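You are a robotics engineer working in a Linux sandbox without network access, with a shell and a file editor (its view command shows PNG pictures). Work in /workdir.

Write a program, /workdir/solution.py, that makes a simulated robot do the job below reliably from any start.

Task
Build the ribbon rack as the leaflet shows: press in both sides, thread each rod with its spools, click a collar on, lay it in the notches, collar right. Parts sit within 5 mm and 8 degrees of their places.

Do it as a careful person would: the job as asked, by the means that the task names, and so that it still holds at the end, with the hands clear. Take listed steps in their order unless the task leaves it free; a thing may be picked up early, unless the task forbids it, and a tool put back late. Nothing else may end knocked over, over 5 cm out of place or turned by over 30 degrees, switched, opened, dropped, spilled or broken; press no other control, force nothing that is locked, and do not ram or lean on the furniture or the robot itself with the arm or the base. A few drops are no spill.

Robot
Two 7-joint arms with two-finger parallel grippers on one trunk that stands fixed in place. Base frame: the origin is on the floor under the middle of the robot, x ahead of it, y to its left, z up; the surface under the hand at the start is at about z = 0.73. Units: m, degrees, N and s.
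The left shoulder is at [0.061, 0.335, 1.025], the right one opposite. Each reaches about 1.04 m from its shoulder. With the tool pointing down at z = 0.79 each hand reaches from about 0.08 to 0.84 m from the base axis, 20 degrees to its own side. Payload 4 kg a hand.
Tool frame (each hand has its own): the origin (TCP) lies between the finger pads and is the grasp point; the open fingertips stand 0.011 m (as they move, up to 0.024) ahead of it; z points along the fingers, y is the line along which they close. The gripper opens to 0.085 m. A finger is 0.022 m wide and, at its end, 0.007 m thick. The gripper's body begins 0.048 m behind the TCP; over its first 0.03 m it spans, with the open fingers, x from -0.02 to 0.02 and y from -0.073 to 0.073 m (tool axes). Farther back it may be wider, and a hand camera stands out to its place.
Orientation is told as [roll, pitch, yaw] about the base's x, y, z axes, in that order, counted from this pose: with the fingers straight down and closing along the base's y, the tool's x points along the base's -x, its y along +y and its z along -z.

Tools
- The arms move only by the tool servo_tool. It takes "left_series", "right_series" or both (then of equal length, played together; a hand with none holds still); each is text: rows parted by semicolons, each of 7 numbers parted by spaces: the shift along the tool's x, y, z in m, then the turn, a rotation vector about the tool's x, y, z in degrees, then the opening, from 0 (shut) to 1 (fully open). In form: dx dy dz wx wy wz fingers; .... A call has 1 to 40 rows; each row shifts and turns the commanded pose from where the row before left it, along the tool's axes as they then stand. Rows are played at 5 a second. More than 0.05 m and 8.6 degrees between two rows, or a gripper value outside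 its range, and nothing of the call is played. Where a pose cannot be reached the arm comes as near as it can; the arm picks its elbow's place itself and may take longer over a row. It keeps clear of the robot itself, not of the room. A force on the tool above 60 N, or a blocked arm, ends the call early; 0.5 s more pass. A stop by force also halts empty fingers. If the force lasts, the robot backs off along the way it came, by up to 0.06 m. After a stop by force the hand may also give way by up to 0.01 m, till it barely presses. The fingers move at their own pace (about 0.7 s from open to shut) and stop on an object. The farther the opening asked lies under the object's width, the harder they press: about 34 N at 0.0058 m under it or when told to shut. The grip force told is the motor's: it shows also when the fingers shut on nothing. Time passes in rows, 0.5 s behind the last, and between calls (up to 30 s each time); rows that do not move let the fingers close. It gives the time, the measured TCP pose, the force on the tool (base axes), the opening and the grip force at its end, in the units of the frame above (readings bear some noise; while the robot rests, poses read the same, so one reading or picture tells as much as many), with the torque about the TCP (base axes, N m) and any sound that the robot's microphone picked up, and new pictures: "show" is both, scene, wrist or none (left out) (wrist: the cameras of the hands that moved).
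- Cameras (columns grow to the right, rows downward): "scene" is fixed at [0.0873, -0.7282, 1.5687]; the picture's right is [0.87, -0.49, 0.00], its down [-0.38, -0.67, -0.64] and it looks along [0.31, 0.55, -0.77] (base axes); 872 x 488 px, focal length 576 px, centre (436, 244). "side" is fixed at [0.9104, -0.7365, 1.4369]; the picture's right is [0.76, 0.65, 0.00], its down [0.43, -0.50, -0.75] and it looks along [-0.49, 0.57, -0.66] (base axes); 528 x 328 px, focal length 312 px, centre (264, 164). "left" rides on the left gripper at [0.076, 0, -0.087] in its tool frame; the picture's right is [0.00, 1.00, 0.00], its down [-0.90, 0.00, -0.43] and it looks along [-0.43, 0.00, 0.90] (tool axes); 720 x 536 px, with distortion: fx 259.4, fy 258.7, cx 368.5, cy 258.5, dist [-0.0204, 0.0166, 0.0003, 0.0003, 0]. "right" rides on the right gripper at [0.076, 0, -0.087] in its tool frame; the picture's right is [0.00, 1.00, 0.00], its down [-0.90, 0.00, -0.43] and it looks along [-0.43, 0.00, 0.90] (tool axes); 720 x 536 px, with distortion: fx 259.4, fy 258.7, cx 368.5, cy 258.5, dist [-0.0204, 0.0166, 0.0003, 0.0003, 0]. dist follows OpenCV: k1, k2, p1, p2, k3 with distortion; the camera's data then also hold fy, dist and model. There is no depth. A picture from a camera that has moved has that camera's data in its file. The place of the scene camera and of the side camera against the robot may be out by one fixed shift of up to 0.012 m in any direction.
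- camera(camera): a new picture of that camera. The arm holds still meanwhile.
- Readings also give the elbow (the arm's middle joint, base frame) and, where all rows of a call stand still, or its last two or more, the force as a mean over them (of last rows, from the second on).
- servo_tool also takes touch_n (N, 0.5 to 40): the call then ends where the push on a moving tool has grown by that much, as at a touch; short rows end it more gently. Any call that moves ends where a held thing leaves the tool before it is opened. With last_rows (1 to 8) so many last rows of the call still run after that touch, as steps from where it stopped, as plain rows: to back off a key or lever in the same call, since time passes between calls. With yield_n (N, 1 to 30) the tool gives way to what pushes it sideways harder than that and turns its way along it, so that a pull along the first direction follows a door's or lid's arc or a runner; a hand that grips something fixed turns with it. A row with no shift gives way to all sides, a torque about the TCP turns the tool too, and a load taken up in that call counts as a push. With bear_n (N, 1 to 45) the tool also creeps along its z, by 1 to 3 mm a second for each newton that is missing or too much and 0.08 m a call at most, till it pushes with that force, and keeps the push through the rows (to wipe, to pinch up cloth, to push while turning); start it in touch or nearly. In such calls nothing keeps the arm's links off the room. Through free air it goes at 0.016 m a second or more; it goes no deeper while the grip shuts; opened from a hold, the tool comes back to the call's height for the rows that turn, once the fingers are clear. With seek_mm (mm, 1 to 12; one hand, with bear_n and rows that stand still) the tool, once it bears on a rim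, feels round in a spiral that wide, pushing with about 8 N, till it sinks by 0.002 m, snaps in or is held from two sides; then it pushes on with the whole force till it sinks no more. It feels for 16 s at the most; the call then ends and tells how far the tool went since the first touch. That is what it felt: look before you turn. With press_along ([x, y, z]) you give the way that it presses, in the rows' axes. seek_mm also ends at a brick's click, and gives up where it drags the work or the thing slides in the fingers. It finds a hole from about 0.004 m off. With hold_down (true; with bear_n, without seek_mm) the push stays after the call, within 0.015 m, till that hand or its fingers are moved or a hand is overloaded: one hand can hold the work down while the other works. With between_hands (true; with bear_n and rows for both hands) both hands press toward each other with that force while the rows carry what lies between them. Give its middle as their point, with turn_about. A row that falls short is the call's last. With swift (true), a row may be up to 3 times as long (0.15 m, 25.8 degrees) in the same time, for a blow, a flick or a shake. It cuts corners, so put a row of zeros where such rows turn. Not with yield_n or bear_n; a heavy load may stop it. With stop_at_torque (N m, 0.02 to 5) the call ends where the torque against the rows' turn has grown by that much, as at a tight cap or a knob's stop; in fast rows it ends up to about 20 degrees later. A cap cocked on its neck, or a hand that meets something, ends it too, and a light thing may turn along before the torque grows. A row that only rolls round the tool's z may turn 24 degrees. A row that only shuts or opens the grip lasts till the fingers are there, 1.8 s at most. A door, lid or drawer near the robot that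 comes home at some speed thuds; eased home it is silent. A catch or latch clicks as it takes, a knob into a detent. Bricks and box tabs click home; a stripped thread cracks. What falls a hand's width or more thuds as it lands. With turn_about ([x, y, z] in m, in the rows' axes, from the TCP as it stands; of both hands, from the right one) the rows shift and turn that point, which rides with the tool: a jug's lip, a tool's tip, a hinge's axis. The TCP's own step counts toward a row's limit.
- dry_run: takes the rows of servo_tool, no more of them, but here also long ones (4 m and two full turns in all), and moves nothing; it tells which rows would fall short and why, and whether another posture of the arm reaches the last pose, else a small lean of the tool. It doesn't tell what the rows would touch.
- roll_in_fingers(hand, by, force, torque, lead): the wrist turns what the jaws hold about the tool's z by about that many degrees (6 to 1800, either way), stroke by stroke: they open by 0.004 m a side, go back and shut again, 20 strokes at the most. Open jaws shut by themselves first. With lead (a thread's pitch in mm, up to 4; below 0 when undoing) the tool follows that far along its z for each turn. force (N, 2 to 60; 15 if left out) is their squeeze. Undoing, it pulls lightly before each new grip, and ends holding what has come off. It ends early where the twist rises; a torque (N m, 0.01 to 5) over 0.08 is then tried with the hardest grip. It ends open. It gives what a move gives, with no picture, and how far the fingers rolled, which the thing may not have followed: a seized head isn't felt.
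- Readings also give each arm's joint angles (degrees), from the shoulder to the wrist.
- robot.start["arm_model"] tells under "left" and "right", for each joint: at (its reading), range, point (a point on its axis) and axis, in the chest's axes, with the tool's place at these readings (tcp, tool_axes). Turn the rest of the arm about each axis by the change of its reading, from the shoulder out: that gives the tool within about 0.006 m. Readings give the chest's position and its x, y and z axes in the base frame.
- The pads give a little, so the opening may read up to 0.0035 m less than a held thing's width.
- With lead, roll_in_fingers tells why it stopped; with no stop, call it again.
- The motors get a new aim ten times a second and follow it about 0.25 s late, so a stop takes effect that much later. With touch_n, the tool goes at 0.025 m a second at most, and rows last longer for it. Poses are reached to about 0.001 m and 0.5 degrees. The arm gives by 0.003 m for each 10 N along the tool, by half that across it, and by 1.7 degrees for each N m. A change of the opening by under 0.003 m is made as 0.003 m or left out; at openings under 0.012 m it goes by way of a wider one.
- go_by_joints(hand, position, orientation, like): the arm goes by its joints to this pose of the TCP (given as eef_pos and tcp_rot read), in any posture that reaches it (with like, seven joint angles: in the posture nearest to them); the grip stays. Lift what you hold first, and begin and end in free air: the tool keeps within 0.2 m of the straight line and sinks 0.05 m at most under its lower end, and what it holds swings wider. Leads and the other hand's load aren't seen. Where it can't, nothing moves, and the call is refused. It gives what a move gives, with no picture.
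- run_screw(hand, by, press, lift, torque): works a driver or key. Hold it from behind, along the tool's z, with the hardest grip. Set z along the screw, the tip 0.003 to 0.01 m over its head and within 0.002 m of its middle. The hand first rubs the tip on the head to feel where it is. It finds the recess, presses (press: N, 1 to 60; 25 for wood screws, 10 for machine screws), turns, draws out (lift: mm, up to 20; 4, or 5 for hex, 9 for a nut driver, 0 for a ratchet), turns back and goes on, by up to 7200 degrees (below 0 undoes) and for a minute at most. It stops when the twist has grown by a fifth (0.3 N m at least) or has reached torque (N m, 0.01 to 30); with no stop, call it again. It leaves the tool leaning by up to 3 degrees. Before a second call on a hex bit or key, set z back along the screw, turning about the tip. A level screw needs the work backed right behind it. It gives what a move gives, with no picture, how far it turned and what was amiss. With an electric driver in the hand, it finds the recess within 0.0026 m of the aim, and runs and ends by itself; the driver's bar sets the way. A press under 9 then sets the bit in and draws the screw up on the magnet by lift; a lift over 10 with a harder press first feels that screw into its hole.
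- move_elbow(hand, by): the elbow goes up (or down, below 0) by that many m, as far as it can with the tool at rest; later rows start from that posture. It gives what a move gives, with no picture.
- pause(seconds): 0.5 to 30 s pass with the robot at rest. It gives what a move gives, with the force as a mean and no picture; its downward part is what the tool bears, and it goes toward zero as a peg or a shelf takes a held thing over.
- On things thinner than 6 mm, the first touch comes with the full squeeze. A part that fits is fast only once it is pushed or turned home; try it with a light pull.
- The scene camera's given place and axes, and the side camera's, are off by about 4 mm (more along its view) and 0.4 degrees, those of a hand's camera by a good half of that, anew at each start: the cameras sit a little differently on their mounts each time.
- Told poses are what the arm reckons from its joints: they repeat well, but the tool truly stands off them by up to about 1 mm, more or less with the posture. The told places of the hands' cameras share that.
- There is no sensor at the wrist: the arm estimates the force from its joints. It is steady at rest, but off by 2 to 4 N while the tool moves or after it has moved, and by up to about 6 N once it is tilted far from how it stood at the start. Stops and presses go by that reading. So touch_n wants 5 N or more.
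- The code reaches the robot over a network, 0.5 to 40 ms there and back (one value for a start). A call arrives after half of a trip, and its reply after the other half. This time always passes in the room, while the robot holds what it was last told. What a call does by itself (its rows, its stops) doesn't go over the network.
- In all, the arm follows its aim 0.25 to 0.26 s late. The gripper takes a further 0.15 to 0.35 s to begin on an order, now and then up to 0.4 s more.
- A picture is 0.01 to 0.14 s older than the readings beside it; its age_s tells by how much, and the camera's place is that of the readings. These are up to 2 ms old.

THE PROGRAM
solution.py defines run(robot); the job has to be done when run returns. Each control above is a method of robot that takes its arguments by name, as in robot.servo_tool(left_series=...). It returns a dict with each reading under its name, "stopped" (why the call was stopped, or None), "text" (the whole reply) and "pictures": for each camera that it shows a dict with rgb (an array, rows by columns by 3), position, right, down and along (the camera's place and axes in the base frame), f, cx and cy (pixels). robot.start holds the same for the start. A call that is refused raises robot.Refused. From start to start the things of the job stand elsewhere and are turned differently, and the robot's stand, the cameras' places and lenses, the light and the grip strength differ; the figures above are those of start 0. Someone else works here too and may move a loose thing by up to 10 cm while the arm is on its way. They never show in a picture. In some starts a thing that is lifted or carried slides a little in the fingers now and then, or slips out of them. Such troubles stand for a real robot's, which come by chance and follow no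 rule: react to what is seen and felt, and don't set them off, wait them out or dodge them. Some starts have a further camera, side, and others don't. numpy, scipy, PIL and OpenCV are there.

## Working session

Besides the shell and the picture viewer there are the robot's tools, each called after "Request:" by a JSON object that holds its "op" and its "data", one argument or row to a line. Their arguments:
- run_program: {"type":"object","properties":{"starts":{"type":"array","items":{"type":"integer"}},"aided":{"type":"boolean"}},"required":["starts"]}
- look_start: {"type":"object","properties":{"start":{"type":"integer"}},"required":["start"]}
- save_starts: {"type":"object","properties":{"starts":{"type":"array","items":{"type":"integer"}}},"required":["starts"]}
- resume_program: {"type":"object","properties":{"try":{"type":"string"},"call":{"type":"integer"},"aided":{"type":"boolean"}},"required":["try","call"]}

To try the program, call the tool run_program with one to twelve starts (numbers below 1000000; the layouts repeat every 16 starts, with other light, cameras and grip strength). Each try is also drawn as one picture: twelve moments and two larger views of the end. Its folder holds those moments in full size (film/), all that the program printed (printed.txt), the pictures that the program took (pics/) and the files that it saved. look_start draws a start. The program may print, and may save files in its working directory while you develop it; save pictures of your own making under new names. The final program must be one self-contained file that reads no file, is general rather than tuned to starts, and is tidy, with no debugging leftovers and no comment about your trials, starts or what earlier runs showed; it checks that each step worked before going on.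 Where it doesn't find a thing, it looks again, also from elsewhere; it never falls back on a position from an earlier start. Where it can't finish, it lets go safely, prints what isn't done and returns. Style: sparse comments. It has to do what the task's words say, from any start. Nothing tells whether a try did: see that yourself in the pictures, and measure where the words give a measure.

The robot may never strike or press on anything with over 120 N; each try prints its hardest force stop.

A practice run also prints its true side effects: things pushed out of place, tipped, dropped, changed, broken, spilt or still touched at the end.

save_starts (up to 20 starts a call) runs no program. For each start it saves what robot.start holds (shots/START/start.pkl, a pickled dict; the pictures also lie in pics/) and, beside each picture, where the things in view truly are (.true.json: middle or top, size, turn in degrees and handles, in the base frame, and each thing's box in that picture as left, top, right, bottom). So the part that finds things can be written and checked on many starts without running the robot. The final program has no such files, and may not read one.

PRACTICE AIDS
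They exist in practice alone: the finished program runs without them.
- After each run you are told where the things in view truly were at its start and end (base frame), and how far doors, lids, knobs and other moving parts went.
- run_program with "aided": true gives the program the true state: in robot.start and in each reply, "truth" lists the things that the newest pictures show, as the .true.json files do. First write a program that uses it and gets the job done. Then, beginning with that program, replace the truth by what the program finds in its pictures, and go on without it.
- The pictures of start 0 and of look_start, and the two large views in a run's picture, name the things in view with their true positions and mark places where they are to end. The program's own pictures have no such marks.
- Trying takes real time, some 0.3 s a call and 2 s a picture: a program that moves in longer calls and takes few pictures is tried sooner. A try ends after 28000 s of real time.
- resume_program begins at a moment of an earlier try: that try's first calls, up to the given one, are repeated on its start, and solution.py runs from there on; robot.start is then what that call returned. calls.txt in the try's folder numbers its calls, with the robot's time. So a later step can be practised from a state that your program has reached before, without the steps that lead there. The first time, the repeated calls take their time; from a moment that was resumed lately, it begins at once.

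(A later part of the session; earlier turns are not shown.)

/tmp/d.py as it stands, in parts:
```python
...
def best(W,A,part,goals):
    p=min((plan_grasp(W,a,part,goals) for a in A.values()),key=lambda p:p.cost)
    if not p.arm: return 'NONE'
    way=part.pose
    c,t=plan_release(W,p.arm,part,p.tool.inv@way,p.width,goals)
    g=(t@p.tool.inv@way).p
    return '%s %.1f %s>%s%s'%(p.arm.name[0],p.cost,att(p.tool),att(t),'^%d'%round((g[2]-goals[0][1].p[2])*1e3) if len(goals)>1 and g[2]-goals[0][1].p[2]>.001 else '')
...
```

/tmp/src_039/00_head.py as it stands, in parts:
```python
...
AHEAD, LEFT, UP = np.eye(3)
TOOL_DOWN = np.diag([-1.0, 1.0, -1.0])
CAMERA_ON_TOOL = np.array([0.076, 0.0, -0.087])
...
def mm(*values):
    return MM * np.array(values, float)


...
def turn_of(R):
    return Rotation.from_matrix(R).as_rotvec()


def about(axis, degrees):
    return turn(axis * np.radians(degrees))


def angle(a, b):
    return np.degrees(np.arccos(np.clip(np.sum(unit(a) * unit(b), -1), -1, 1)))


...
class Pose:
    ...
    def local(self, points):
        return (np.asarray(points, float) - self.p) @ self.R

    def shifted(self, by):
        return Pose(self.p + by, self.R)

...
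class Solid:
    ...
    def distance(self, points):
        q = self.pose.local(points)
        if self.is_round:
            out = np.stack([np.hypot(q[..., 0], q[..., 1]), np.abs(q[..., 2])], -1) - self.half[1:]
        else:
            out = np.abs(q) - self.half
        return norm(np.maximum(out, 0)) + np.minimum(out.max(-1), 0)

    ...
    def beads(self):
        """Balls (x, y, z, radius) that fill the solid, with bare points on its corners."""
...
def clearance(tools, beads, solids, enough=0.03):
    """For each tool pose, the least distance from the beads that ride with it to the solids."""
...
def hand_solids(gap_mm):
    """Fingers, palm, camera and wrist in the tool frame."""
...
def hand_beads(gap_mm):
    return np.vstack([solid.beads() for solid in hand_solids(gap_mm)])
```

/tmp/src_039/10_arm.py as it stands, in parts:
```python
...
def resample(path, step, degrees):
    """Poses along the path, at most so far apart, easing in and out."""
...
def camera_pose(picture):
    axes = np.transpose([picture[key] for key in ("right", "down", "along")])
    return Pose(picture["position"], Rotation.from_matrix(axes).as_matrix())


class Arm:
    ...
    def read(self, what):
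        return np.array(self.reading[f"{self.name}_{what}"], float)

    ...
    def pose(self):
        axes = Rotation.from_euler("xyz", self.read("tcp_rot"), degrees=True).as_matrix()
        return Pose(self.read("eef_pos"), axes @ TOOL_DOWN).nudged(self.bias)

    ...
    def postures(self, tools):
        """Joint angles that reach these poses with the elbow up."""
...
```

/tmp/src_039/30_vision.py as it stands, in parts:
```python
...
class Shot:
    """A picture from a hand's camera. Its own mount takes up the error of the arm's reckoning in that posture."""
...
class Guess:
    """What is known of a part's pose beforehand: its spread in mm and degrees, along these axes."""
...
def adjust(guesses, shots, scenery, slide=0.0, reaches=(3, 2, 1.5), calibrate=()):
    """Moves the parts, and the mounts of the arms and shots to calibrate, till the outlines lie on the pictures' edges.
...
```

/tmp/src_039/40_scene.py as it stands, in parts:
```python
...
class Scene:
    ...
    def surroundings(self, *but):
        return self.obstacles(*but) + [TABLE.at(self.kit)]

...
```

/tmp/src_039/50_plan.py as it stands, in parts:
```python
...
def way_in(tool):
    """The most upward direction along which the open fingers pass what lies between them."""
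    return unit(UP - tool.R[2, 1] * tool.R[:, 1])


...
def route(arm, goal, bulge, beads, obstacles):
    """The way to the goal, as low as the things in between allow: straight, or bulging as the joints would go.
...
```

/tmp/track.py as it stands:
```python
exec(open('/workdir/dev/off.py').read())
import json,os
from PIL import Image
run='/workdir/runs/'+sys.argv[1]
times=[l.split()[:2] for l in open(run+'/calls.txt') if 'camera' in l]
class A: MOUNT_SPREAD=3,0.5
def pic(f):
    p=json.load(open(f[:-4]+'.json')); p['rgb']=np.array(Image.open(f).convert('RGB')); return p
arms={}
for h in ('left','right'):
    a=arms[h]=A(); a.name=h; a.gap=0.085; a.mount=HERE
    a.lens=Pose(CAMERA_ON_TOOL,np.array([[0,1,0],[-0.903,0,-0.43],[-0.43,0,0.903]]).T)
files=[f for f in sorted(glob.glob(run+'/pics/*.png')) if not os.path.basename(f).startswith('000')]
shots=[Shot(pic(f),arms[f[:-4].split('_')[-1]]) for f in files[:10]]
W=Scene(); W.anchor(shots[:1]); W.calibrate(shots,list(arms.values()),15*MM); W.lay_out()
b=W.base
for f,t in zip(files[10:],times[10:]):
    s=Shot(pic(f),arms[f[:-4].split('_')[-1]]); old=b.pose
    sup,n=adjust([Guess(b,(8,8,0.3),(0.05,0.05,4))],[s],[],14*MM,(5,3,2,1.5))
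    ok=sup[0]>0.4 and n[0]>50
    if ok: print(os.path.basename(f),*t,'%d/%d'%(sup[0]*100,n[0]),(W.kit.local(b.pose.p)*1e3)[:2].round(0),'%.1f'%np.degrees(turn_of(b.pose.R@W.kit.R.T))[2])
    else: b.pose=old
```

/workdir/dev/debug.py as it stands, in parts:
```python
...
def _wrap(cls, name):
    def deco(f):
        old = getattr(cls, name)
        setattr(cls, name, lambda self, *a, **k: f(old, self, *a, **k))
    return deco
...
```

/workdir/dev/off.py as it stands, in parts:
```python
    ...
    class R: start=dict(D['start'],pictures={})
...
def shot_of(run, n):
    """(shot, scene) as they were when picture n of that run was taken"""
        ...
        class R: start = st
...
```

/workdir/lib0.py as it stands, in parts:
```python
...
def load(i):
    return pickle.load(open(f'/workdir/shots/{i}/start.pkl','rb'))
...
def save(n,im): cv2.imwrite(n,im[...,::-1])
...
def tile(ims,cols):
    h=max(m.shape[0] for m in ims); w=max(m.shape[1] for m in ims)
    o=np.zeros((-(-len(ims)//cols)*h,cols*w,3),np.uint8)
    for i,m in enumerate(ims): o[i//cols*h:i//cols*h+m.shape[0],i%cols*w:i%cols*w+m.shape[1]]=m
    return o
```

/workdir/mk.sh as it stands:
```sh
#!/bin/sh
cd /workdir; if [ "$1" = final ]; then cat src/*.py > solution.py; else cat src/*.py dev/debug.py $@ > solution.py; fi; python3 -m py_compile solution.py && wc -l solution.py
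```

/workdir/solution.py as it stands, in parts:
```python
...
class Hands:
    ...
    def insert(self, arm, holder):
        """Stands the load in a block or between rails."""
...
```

View /workdir/v/x.png

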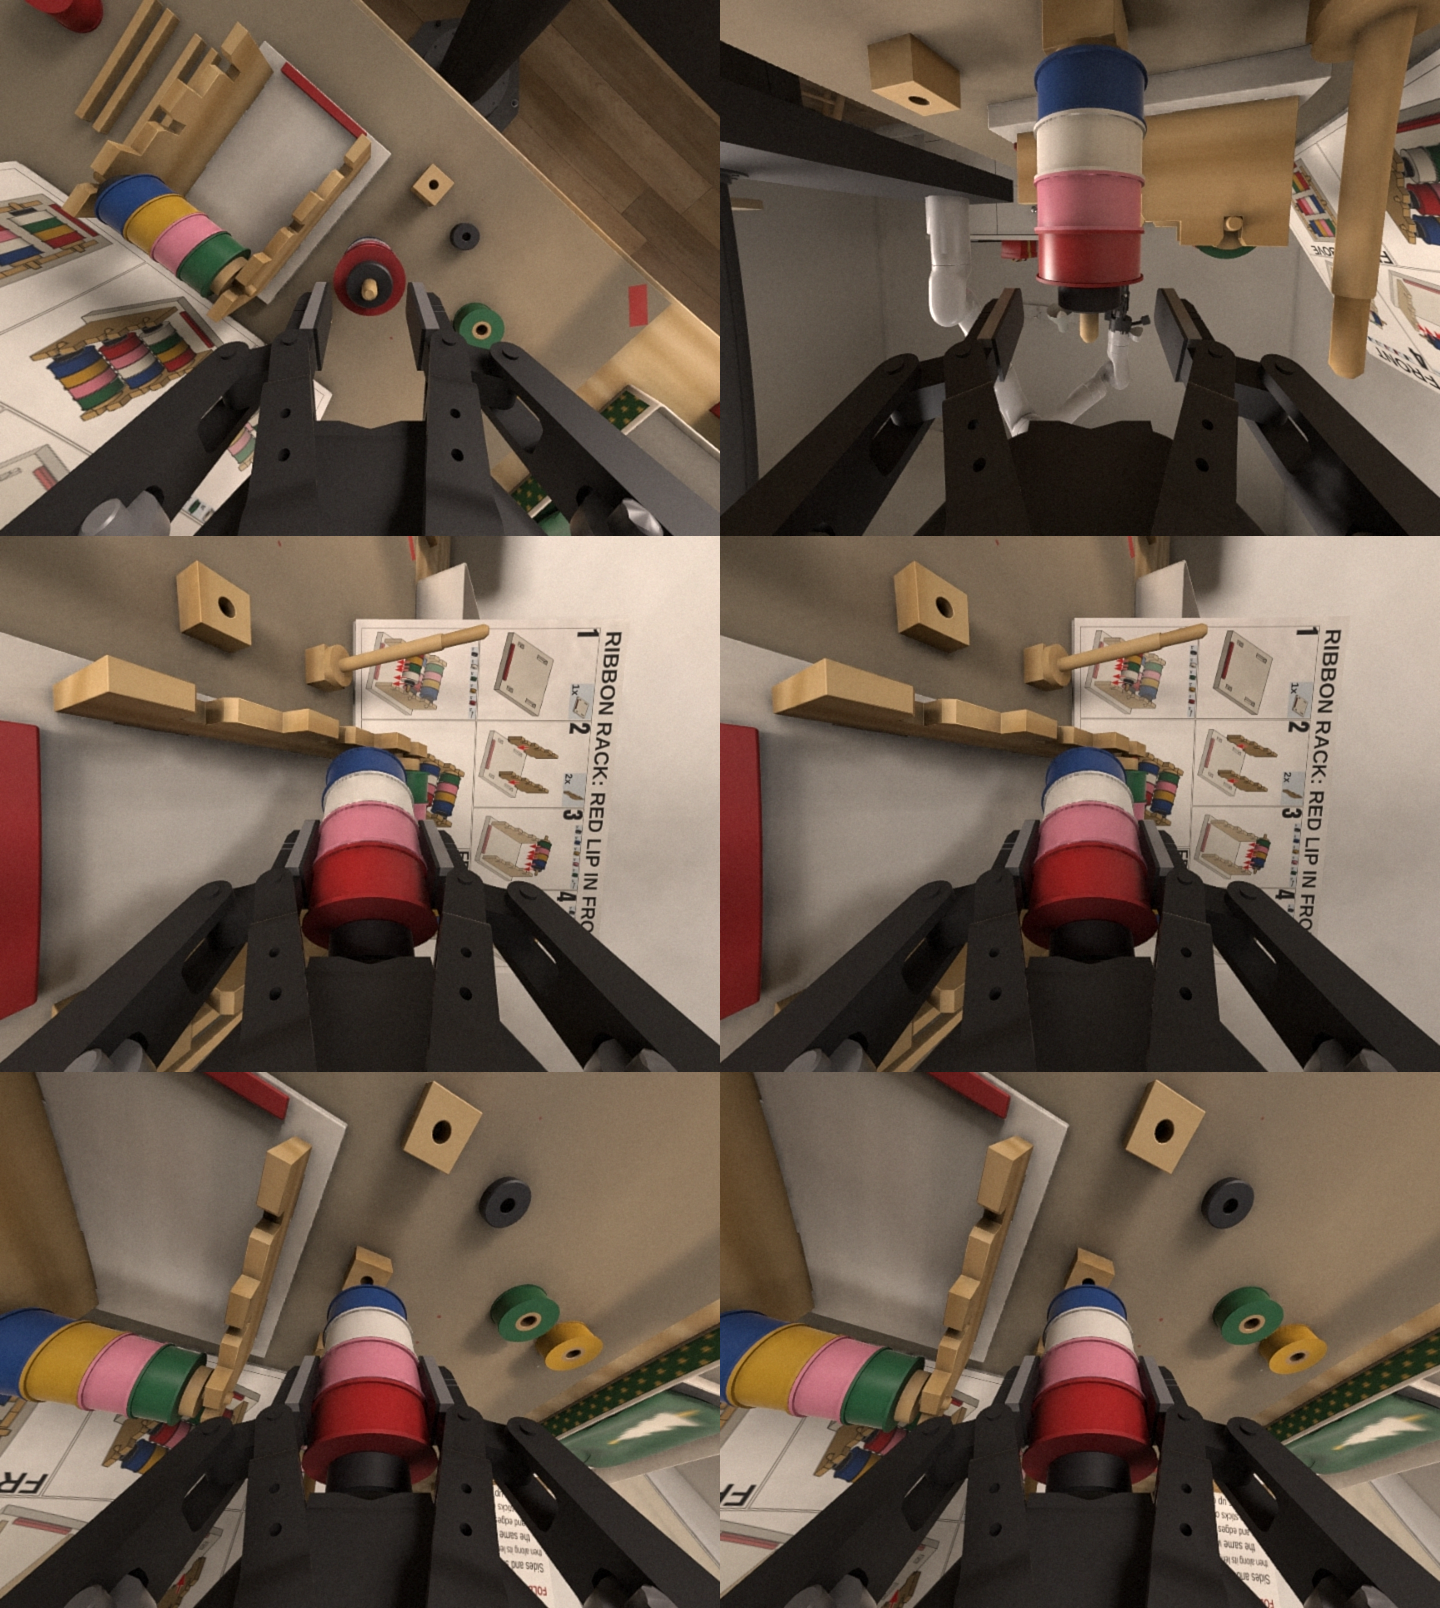

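```bash
cd /workdir && export OMP_NUM_THREADS=1 OPENBLAS_NUM_THREADS=1; cat > /tmp/track2.py <<'E'
exec(open('/tmp/track.py').read().split("b=W.base")[0])
b=W.base; b.filled=['left','right']; lo,hi=map(float,sys.argv[2:4])
from lib0 import load
for h,a in arms.items():
    a.lens=Pose(CAMERA_ON_TOOL,TOOL_DOWN.T@camera_pose(json.load(open(run+'/pics/000_%s.json'%h))).R)
start=b.pose
for f,t in zip(files[10:],times[10:]):
    if not lo<float(t[1])<hi: continue
    a=arms[f[:-4].split('_')[-1]]; a.gap=0.055
    s=Shot(pic(f),a); best=[]
    for dx,dy,yaw in itertools.product((-6,0,6,12),(0,),(0,-1.5,-3)):
        b.pose=start@Pose(mm(dx,dy+2,0),about(UP,yaw))
        sup,n=adjust([Guess(b,(4,4,1),(0.05,0.05,2))],[s],[],0,(5,3,2,1.5)); best.append((sup[0],n[0],b.pose))
    sup,n,b.pose=max(best,key=lambda x:x[0])
    room=[(min(q.distance(s.tool@so.beads()[:,:3]).__sub__(so.beads()[:,3]).min() for q in b.solids)*1e3,i) for i,so in enumerate(hand_solids(55))]
    back=-s.tool.axis
    print(os.path.basename(f),*t,'%d/%d'%(sup*100,n),(W.kit.local(b.pose.p)*1e3)[:2].round(0),'%.1f'%np.degrees(turn_of(b.pose.R@W.kit.R.T))[2],'tcp',(W.kit.local(s.tool.p)*1e3).round(),'az%d tilt%d cam%+.1f'%(np.degrees(np.arctan2(back[1],back[0]))%360,angle(back,UP),s.tool.R[2,0]),'room %.0f solid %d'%min(room))
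E
python3 /tmp/track2.py 039_start127 570 790 > /tmp/t1.txt 2>&1 & python3 /tmp/track2.py 039_start128 600 730 > /tmp/t2.txt 2>&1; wait; cat /tmp/t1.txt; echo; cat /tmp/t2.txt
```

```text
359_left.png 319 577.1 75/333 [3. 2.] -0.2 tcp [ 32. 166. 186.] az39 tilt14 cam+0.3 room 92 solid 7
365_left.png 325 586.2 75/379 [3. 2.] -0.1 tcp [ -1. 137. 181.] az40 tilt16 cam+0.3 room 74 solid 7
383_left.png 342 612.5 43/243 [2. 2.] -0.1 tcp [ -1. 145. 136.] az71 tilt70 cam-0.9 room 56 solid 1
392_left.png 350 633.3 57/221 [12.  1.] -3.5 tcp [ -3.   1. 114.] az202 tilt61 cam+0.2 room 22 solid 13
394_left.png 352 637.6 57/220 [12.  1.] -3.5 tcp [ -4.   1. 115.] az202 tilt61 cam+0.2 room 23 solid 13
397_left.png 355 645.9 77/250 [12.  1.] -3.5 tcp [-19. 135. 132.] az185 tilt27 cam-0.5 room 38 solid 8
400_left.png 358 650.5 83/193 [12.  2.] -3.5 tcp [-12. 133. 127.] az204 tilt16 cam-0.3 room 35 solid 8
402_left.png 360 654.3 83/188 [12.  2.] -3.5 tcp [ -8. 133. 124.] az205 tilt15 cam-0.3 room 32 solid 8
408_left.png 366 665.5 82/205 [13.  2.] -3.4 tcp [ -8. 131. 138.] az208 tilt15 cam-0.3 room 42 solid 8
413_left.png 370 669.1 65/373 [13.  1.] -3.4 tcp [-53. 223. 234.] az167 tilt19 cam-0.3 room 180 solid 7
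416_left.png 373 677.6 75/39 [11.  1.] -3.1 tcp [ 18. 322. 225.] az55 tilt3 cam-0.0 room 256 solid 6
419_left.png 376 679.7 55/389 [12.  1.] -3.3 tcp [ 37. 275. 283.] az78 tilt32 cam-0.4 room 255 solid 7
422_left.png 379 684.4 71/373 [12.  3.] -3.3 tcp [ 32. 188. 261.] az37 tilt8 cam-0.1 room 168 solid 1
427_right.png 384 691.0 87/61 [14.  4.] -3.0 tcp [  15. -325.  243.] az336 tilt8 cam-0.1 room 265 solid 6
430_right.png 387 694.5 76/208 [12.  4.] -3.3 tcp [ -55. -298.  241.] az236 tilt18 cam+0.1 room 253 solid 1
433_right.png 390 698.2 73/369 [12.  3.] -3.3 tcp [-132.  131.  268.] az181 tilt29 cam-0.4 room 191 solid 7
438_right.png 394 708.0 78/183 [12.  3.] -3.2 tcp [ 19. 114. 237.] az280 tilt17 cam-0.3 room 115 solid 7
443_left.png 399 731.6 59/311 [13.  2.] -3.3 tcp [  0. 146. 133.] az63 tilt69 cam+0.9 room 58 solid 8
451_left.png 406 746.6 52/267 [12.  2.] -3.0 tcp [  7.   1. 114.] az200 tilt56 cam-0.2 room 31 solid 13
457_left.png 412 757.7 61/317 [13.  2.] -3.1 tcp [-34.   2. 111.] az200 tilt56 cam-0.2 room 32 solid 5
461_left.png 416 762.6 0/0 [-6.  2.] -0.0 tcp [ -11. -238.   81.] az90 tilt37 cam+0.6 room 69 solid 18
468_left.png 423 777.5 69/350 [13.  2.] -3.2 tcp [ 84. 193. 184.] az99 tilt38 cam+0.6 room 125 solid 1

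374_left.png 331 601.5 71/360 [-4.  1.] -0.6 tcp [ 36. 158. 191.] az28 tilt15 cam+0.3 room 88 solid 7
380_left.png 337 611.3 69/354 [-4.  1.] -0.6 tcp [ -3. 136. 186.] az29 tilt16 cam+0.3 room 73 solid 7
400_left.png 356 640.8 49/277 [-4.  1.] -0.8 tcp [ -7. 146. 140.] az96 tilt70 cam-0.9 room 69 solid 7
409_left.png 364 662.6 46/227 [-4.  1.] -0.6 tcp [-11.  -2. 119.] az203 tilt56 cam+0.2 room 30 solid 11
411_left.png 366 667.1 46/239 [-4.  1.] -0.6 tcp [-12.  -2. 119.] az199 tilt55 cam+0.2 room 32 solid 11
420_left.png 375 684.3 64/247 [-3.  1.] -2.1 tcp [-50.   1. 110.] az196 tilt55 cam+0.2 room 31 solid 11
424_left.png 379 692.0 0/0 [-6.  2.] -0.0 tcp [ -44. -234.   84.] az90 tilt37 cam+0.6 room 75 solid 18
432_left.png 386 707.2 71/352 [-4.  1.] -2.0 tcp [ 95. 193. 186.] az89 tilt37 cam+0.6 room 130 solid 1
438_left.png 392 721.5 70/347 [-4.  1.] -2.1 tcp [ 94. 141. 184.] az89 tilt38 cam+0.6 room 89 solid 1
```

```bash
cd /workdir && cp solution.py /tmp/solution_final_039.py && cat > dev/stop_mid.py <<'E'

@_wrap(Builder, "thread")
def _(old, self, rod):
    if rod.row == 2:
        self.checked = True
    else:
        return old(self, rod)
E
./mk.sh dev/stop_mid.py
```

```text
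2347 solution.py
```

Request:
{"op": "run_program", "data": {
  "starts": [127,128]
}}

```text
start 127: the program ran to its end; ended at 658 s after 367 calls; force stops 0; side effects: none; picture: runs/040_start127/film.png
truly, at the start (base frame, m): spool rod middle [0.562, 0.132, 0.751], turned -84.0 degrees; red ribbon spool middle [0.563, -0.292, 0.75], turned -6.0 degrees; gold ribbon spool middle [0.564, 0.305, 0.75], turned -90.0 degrees; green ribbon spool middle [0.593, -0.467, 0.75], turned 104.0 degrees; white ribbon spool middle [0.736, 0.225, 0.75], turned -89.0 degrees; spool rod middle [0.666, 0.038, 0.759], turned 75.0 degrees; blue ribbon spool middle [0.469, 0.22, 0.75], turned -90.0 degrees; white ribbon spool middle [0.505, -0.458, 0.75], turned 84.0 degrees; pink ribbon spool middle [0.436, 0.293, 0.75], turned 34.0 degrees; red ribbon spool middle [0.707, 0.319, 0.75], turned 1.0 degrees; spool rod middle [0.669, 0.085, 0.815], turned -90.0 degrees; green ribbon spool middle [0.55, 0.231, 0.75], turned 8.0 degrees; pink ribbon spool middle [0.457, -0.356, 0.75], turned -30.0 degrees; gold ribbon spool middle [0.706, -0.464, 0.75], turned 153.0 degrees; blue ribbon spool middle [0.726, -0.314, 0.75], turned 178.0 degrees; stepped rack side middle [0.579, -0.175, 0.787], turned -90.0 degrees
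truly, at the end (base frame, m): spool rod middle [0.581, -0.049, 0.813], turned 180.0 degrees; red ribbon spool middle [0.563, -0.292, 0.75], turned -6.0 degrees; gold ribbon spool middle [0.564, 0.305, 0.75], turned -90.0 degrees; green ribbon spool middle [0.642, -0.013, 0.828], turned 0.0 degrees; white ribbon spool middle [0.58, -0.037, 0.812], turned 0.0 degrees; spool rod middle [0.642, -0.049, 0.829], turned 0.0 degrees; blue ribbon spool middle [0.581, -0.014, 0.812], turned 0.0 degrees; white ribbon spool middle [0.505, -0.458, 0.75], turned 84.0 degrees; pink ribbon spool middle [0.642, -0.036, 0.828], turned -180.0 degrees; red ribbon spool middle [0.581, -0.081, 0.812], turned 0.0 degrees; spool rod middle [0.669, 0.085, 0.815], turned -90.0 degrees; green ribbon spool middle [0.55, 0.231, 0.75], turned 8.0 degrees; pink ribbon spool middle [0.581, -0.059, 0.812], turned 0.0 degrees; gold ribbon spool middle [0.642, -0.058, 0.828], turned 0.0 degrees; blue ribbon spool middle [0.642, -0.081, 0.828], turned 0.0 degrees; stepped rack side middle [0.581, 0.013, 0.795], turned -90.0 degrees
OK []

start 128: the program ran to its end; ended at 798 s after 442 calls; force stops 0; side effects: none; picture: runs/040_start128/film.png
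truly, at the start (base frame, m): spool rod middle [0.455, -0.018, 0.811], turned 141.0 degrees; red ribbon spool middle [0.481, -0.388, 0.75], turned -80.0 degrees; gold ribbon spool middle [0.514, 0.205, 0.75], turned -90.0 degrees; green ribbon spool middle [0.499, -0.501, 0.75], turned -68.0 degrees; white ribbon spool middle [0.67, 0.106, 0.75], turned -86.0 degrees; spool rod middle [0.515, -0.015, 0.816], turned -90.0 degrees; blue ribbon spool middle [0.419, 0.12, 0.75], turned -90.0 degrees; white ribbon spool middle [0.407, -0.539, 0.75], turned 93.0 degrees; pink ribbon spool middle [0.399, 0.287, 0.75], turned 99.0 degrees; red ribbon spool middle [0.691, 0.238, 0.75], turned 144.0 degrees; spool rod middle [0.559, -0.013, 0.802], turned 135.0 degrees; green ribbon spool middle [0.514, 0.12, 0.75], turned -90.0 degrees; pink ribbon spool middle [0.348, -0.382, 0.75], turned 157.0 degrees; gold ribbon spool middle [0.616, -0.51, 0.75], turned -109.0 degrees; blue ribbon spool middle [0.641, -0.407, 0.75], turned 169.0 degrees; stepped rack side middle [0.529, -0.275, 0.787], turned -90.0 degrees
truly, at the end (base frame, m): spool rod middle [0.587, -0.151, 0.829], turned -1.0 degrees; red ribbon spool middle [0.481, -0.388, 0.75], turned -80.0 degrees; gold ribbon spool middle [0.587, -0.16, 0.828], turned -1.0 degrees; green ribbon spool middle [0.499, -0.501, 0.75], turned -68.0 degrees; white ribbon spool middle [0.526, -0.137, 0.812], turned -1.0 degrees; spool rod middle [0.525, -0.151, 0.813], turned -1.0 degrees; blue ribbon spool middle [0.526, -0.115, 0.812], turned 179.0 degrees; white ribbon spool middle [0.407, -0.539, 0.75], turned 93.0 degrees; pink ribbon spool middle [0.587, -0.138, 0.828], turned -1.0 degrees; red ribbon spool middle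 [0.525, -0.182, 0.812], turned 179.0 degrees; spool rod middle [0.619, -0.015, 0.815], turned 80.0 degrees; green ribbon spool middle [0.587, -0.115, 0.828], turned -1.0 degrees; pink ribbon spool middle [0.525, -0.16, 0.812], turned 179.0 degrees; gold ribbon spool middle [0.616, -0.51, 0.75], turned -109.0 degrees; blue ribbon spool middle [0.587, -0.183, 0.828], turned -1.0 degrees; stepped rack side middle [0.526, -0.087, 0.795], turned -91.0 degrees
OK ['208:the side slipped out of the fingers']
```

```bash
cd /workdir && for r in 127 128; do echo == $r; awk '/LAY/{f=1} /THREAD|INSPECT|WITHDRAW/{f=0} f' runs/040_start$r/log.txt | cut -c1-200; done; grep "fit base" runs/040_start128/log.txt | cut -c1-100
```

```text
== 127
 411.2 LAY rod
 411.2   TAKE rod [-106.2  136.2   76.9] 1.68 right az294 tilt59 cam-0.9 in part [ 4.2 -9.5 76. ] open 66
 415.9   shot 38 right bias [ 0.   0.6 -0.2] j [14. 54. -5. 85. 62. 69. 44.]
 415.9   fit rod 63/281 moved [ 1.3  0.2 -0.9] tilt 0.0
 431.8   shot 39 right bias [ 0.1 -0.  -0.6] j [  3.  51. -19.  69.  17.  55. -85.]
 431.8   fit base 80/100 moved [-0.4 -0.4 -0.2] tilt 0.1
 431.8   measure az269 tilt29 cam+0.5 hold [ 0.7 -0.4 -0.8] [-0.1  2.1  0.1] gap 49.6 supports 20/250 25/243 17/255 28/167 12/250 23/170 80/100
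 436.0      right [ 68.   -3.4 123.8] F [-0.5 -1.2 -0.7] gap 49.6 
 438.1      right [ 67.6  -3.3 113. ] F [-0.4 -2.6 -0.3] gap 49.6 
 439.8      right [ 67.5  -2.5 100.7] F [ 0.5 -0.7 -0.9] gap 49.6 
 439.8   lower None
 442.9   shot 40 right bias [ 0.3  0.  -0.7] j [  4.  50. -18.  68.  15.  57. -83.]
 442.9   fit rod 74/299 moved [1.1 0.  0.3] tilt 90.3
 608.0 LAY rod
 608.0   TAKE rod [ -5.1 134.9  75.5] 2.93 left az71 tilt69 cam-0.9 in part [ 3.5 10.7 74.1] open 66
 616.9   shot 56 left bias [ 0.6 -0.9  0.2] j [  3.  65.   1.  70. -61.  92. -41.]
 616.9   fit rod 63/244 moved [-0.2 -1.2 -0. ] tilt 0.0
 637.7   shot 57 left bias [ 0.7 -1.4 -0.3] j [-67.  58.   8.  85.  70.  60. 145.]
 637.7   fit base 74/105 moved [ 0.2 -2.  -0.7] tilt 0.1
 637.7   measure az202 tilt62 cam+0.2 hold [ 1.6 -0.5 -0.9] [ 0.1 -0.7 -0.2] gap 49.6 supports 27/226 26/239 20/238 17/194 18/249 28/159 74/105
 642.1      left [ -2.2  -2.2 102.2] F [ 1.  -2.6 -4.8] gap 49.6 
 644.2      left [-3.4 -2.3 92.1] F [ 1.6 -2.4 -3.8] gap 49.6 
 645.9      left [-3.1 -2.3 79. ] F [ 1.3 -1.9 -3.5] gap 49.6 
 645.9   lower None
 649.2   shot 58 left bias [ 0.8 -1.1 -0. ] j [-70.  58.   7.  88.  69.  62. 141.]
 649.2   fit rod 60/262 moved [-1.7  0.3 -0.2] tilt 90.9
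== 128
 536.4 LAY rod
 536.4   TAKE rod [-106.1  135.6   75.9] 1.68 right az293 tilt59 cam-0.9 in part [ 4.2 -9.5 76. ] open 66
 541.3   shot 54 right bias [-0.2  0.5 -0.1] j [ 11.  49.   6. 101.  63.  76.  29.]
 541.3   fit rod 63/275 moved [ 0.3 -0.2  0.4] tilt 0.0
 557.3   shot 55 right bias [-0.6  0.3 -0.4] j [  -4.   42.  -11.   86.   28.   53. -102.]
 557.3   fit base 79/98 moved [-0.5 -0.6 -0.2] tilt 0.1
 557.3   measure az269 tilt29 cam+0.5 hold [ 0.9 -0.1 -1.2] [ 0.   1.6 -0. ] gap 49.7 supports 19/247 21/230 18/246 30/146 14/266 21/150 79/98
 561.5      right [ 61.1  -2.2 124.5] F [0.9 2.6 2. ] gap 49.7 
 563.6      right [ 61.1  -2.8 113.8] F [2.2 2.5 1.9] gap 49.7 
 565.3      right [ 61.3  -3.5 101.3] F [0.8 3.2 1. ] gap 49.7 
 565.3   lower None
 568.4   shot 56 right bias [-0.7  0.2 -0.7] j [  -3.   41.  -11.   85.   26.   55. -100.]
 568.4   fit rod 73/274 moved [ 1.9 -0.8  0.2] tilt 90.9
 744.8 LAY rod
 744.8   TAKE rod [ -4.4 136.4  75.6] 3.46 left az95 tilt69 cam-0.9 in part [-1.2 11.2 74.1] open 66
 755.9   shot 72 left bias [ 1.4 -0.  -0. ] j [ 10.  56. -22. 109. -87.  51. -19.]
 755.9   fit rod 64/280 moved [ 0.6 -1.4  0.8] tilt 0.0
 777.4   shot 73 left bias [ 1.5 -0.2 -0.5] j [-66.  62.  -7.  66.  66.  75. 158.]
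 777.4   fit base 64/143 moved [ 1.   0.  -0.4] tilt 0.0
 777.4   measure az202 tilt56 cam+0.2 hold [ 0.9 -0.2 -1. ] [ 0.   0.9 -0. ] gap 49.7 supports 26/241 28/237 24/251 29/253 25/247 26/176 64/143
 781.8      left [ -8.5   0.1 104.3] F [-0.9 -3.2 -0.9] gap 49.7 
 783.9      left [-8.  -0.8 94.3] F [-1.  -2.4 -1.5] gap 49.7 
 785.6      left [-8.  -0.8 82. ] F [-1.1 -1.4 -1. ] gap 49.7 
 785.6   lower None
 788.9   shot 74 left bias [ 1.4 -0.1 -0.4] j [-69.  61.  -7.  71.  66.  75. 153.]
 788.9   fit rod 65/257 moved [ 0.2 -0.8 -1.3] tilt 90.3
 285.0   fit base 97/117 moved [-0.2  1.5  0.8] tilt 0.1
 318.8   fit base 86/182 moved [-1.6  0.3 -0.3] tilt 0.1
 333.9   fit base 82/168 moved [0.3 0.1 0.1] tilt 0.1
 363.9   fit base 83/243 moved [-2.8  0.4  0.3] tilt 0.1
 557.3   fit base 79/98 moved [-0.5 -0.6 -0.2] tilt 0.1
 777.4   fit base 64/143 moved [ 1.   0.  -0.4] tilt 0.0
```

```bash
cd /workdir && export OMP_NUM_THREADS=1 OPENBLAS_NUM_THREADS=1; cat > /tmp/rt.py <<'E'
exec(open('/workdir/dev/off.py').read())
run='040_start127'
s1,W=shot_of(run,57); arm=s1.arm; held,hold=arm.held,arm.hold; goal=s1.tool
blk=W.blocks[1]
s0,W0=shot_of(run,56); arm.held,arm.hold=held,hold
start=s0.tool.shifted(-0.06*way_in(s0.tool)).shifted(0.05*UP)
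q=arm.postures([start])[0]
class B(Arm):
    pose=start; joints=q; gap=0.0496
arm.__class__=B
obst=W.surroundings(held); beads=arm.beads()
for bulge in (0,0.6,1.1):
    path=route(arm,goal,bulge,beads,obst)
    poses=resample([start]+path,0.02,6.5)
    print('bulge',bulge,len(poses)+2,'rows')
    if bulge: continue
    for i,p in enumerate(poses):
        hb=hand_beads(50); lb=beads[len(hb):]
        back=-p.axis; rod=p@hold
        if i%2==0: print(i,(W.kit.local(p.p)*1e3).round(),'az%d tilt%d'%(np.degrees(np.arctan2(back[1],back[0]))%360,angle(back,UP)),'hand %.0f load %.0f'%tuple(1e3*clearance([p],b,W.base.solids,0.1)[0] for b in (hb,lb)),'stub',(W.kit.local(rod.p)*1e3).round(),'cam',(W.kit.local(p@CAMERA_ON_TOOL)*1e3).round(),arm.postures([p])[0].round())
E
python3 /tmp/rt.py; sed -n '/^3[45][0-9] /p' runs/040_start127/calls.txt | awk '{printf "%s %s %s | ", $1,$2,$4} END{print ""}'
```

```text
bulge 0 56 rows
0 [ -3. 144. 127.] az69 tilt68 hand 51 load 41 stub [ -4. 135.  53.] cam [ 37. 246.  89.] [  3.  66.   0.  68. -59.  90. -41.]
2 [ -3. 138. 127.] az63 tilt60 hand 45 load 39 stub [  5. 136.  53.] cam [ 56. 235. 105.] [ -1.  64.   0.  62. -51.  91. -40.]
4 [ -3. 132. 127.] az56 tilt52 hand 37 load 36 stub [ 15. 134.  55.] cam [ 74. 219. 121.] [ -4.  64.   0.  56. -44.  92. -37.]
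6 [ -3. 127. 130.] az49 tilt46 hand 33 load 30 stub [ 24. 128.  60.] cam [ 88. 198. 138.] [ -8.  63.   0.  51. -37.  94. -33.]
8 [ -3. 121. 143.] az41 tilt40 hand 41 load 25 stub [ 31. 118.  77.] cam [ 98. 173. 164.] [-11.  63.   0.  45. -31.  98. -28.]
10 [ -3. 115. 161.] az33 tilt34 hand 56 load 26 stub [ 36. 106.  98.] cam [104. 146. 193.] [-15.  63.   0.  39. -26. 102. -22.]
12 [ -3. 109. 184.] az24 tilt30 hand 77 load 28 stub [ 39.  92. 125.] cam [105. 117. 226.] [-18.  63.   0.  32. -21. 107. -15.]
14 [ -3. 103. 184.] az15 tilt26 hand 79 load 22 stub [ 38.  77. 128.] cam [101.  89. 233.] [-21.  64.   0.  29. -16. 109.  -5.]
16 [ -3.  97. 184.] az5 tilt23 hand 74 load 23 stub [ 35.  62. 130.] cam [ 92.  61. 239.] [-24.  64.   0.  26. -12. 110.   5.]
18 [ -3.  91. 183.] az354 tilt21 hand 67 load 27 stub [ 28.  48. 132.] cam [ 79.  37. 243.] [-26.  65.   0.  24.  -8. 111.  16.]
20 [ -3.  86. 178.] az343 tilt19 hand 57 load 30 stub [ 18.  35. 128.] cam [ 64.  15. 240.] [-28.  65.   0.  24.  -4. 110.  28.]
22 [ -3.  80. 167.] az332 tilt18 hand 42 load 23 stub [  7.  25. 118.] cam [ 45.  -3. 231.] [-30.  65.   0.  25.  -1. 108.  39.]
24 [ -3.  74. 167.] az320 tilt18 hand 38 load 24 stub [ -5.  18. 118.] cam [ 26. -17. 232.] [-33.  65.   0.  25.   2. 108.  51.]
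26 [ -3.  68. 166.] az308 tilt18 hand 36 load 25 stub [-18.  14. 118.] cam [  5. -27. 232.] [-35.  65.   0.  25.   5. 107.  62.]
28 [ -3.  62. 166.] az297 tilt19 hand 37 load 26 stub [-31.  13. 117.] cam [-16. -33. 231.] [-37.  65.   0.  26.   9. 106.  74.]
30 [ -3.  57. 165.] az286 tilt20 hand 37 load 26 stub [-42.  16. 117.] cam [-35. -34. 229.] [-39.  65.   0.  27.  12. 105.  85.]
32 [ -3.  51. 165.] az276 tilt22 hand 40 load 26 stub [-51.  21. 117.] cam [-53. -32. 227.] [-41.  64.   0.  29.  15. 103.  96.]
34 [ -3.  45. 164.] az267 tilt24 hand 44 load 25 stub [-58.  29. 116.] cam [-69. -28. 225.] [-43.  63.   0.  32.  19. 101. 106.]
36 [ -3.  40. 164.] az257 tilt27 hand 49 load 24 stub [-61.  38. 117.] cam [-83. -20. 223.] [-45.  62.   0.  35.  23.  98. 115.]
38 [ -3.  34. 163.] az249 tilt30 hand 54 load 24 stub [-61.  48. 118.] cam [-93. -11. 221.] [-48.  61.   0.  40.  27.  94. 124.]
40 [ -4.  29. 163.] az241 tilt34 hand 59 load 24 stub [-57.  58. 120.] cam [-100.   -1.  219.] [-50.  59.   0.  46.  32.  89. 132.]
42 [ -4.  24. 163.] az233 tilt38 hand 59 load 27 stub [-50.  67. 123.] cam [-105.    9.  217.] [-53.  58.   0.  52.  37.  85. 139.]
44 [ -4.  19. 162.] az226 tilt43 hand 57 load 28 stub [-40.  74. 128.] cam [-106.   19.  215.] [-55.  56.   0.  58.  43.  80. 144.]
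46 [ -4.  13. 162.] az219 tilt48 hand 52 load 30 stub [-28.  78. 134.] cam [-105.   27.  214.] [-57.  55.   0.  65.  50.  75. 147.]
48 [ -4.   8. 161.] az212 tilt53 hand 49 load 35 stub [-14.  79. 141.] cam [-103.   35.  214.] [-60.  54.   0.  72.  58.  71. 149.]
50 [ -4.   3. 152.] az205 tilt59 hand 44 load 29 stub [ -1.  76. 142.] cam [-99.  40. 206.] [-61.  55.   0.  80.  68.  67. 149.]
52 [ -4.   0. 125.] az202 tilt62 hand 30 load 13 stub [  6.  74. 120.] cam [-97.  42. 179.] [-62.  57.   0.  83.  75.  66. 145.]
bulge 0.6 53 rows
bulge 1.1 53 rows
340 600.9 servo_tool | 341 602.0 servo_tool | 342 603.1 servo_tool | 343 604.3 servo_tool | 344 605.4 servo_tool | 345 606.5 servo_tool | 346 608.0 servo_tool | 347 610.0 dry_run | 348 616.9 servo_tool | 349 616.9 camera | 350 618.9 servo_tool | 351 621.4 servo_tool | 352 623.1 servo_tool | 353 625.3 servo_tool | 354 625.4 dry_run | 355 634.0 servo_tool | 356 637.7 servo_tool | 357 637.7 camera | 358 642.1 servo_tool | 359 644.2 servo_tool | 
```

```bash
cd /workdir && ./mk.sh final && cmp solution.py /tmp/solution_final_039.py && echo same && cat > /tmp/ends.py <<'E'
import glob,sys,numpy as np,cv2
from PIL import Image
sys.path.insert(0,'/workdir')
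from lib0 import tile,save
ims=[]
for d in sorted(glob.glob('/workdir/runs/%s_*'%sys.argv[1])):
    f=sorted(glob.glob(d+'/pics/*.png'),key=lambda f:int(f.split('/')[-1].split('_')[0]))[-1]
    im=np.array(Image.open(f).convert('RGB'))[40:330,215:525]
    im=cv2.resize(im,None,fx=1.2,fy=1.2,interpolation=cv2.INTER_CUBIC)
    cv2.putText(im,d.split('start')[-1],(4,20),0,0.7,(255,255,0),2); ims.append(im)
save('/workdir/v/ends.png',tile(ims,4))
E
python3 /tmp/ends.py 039
```

```text
2213 solution.py
same
```

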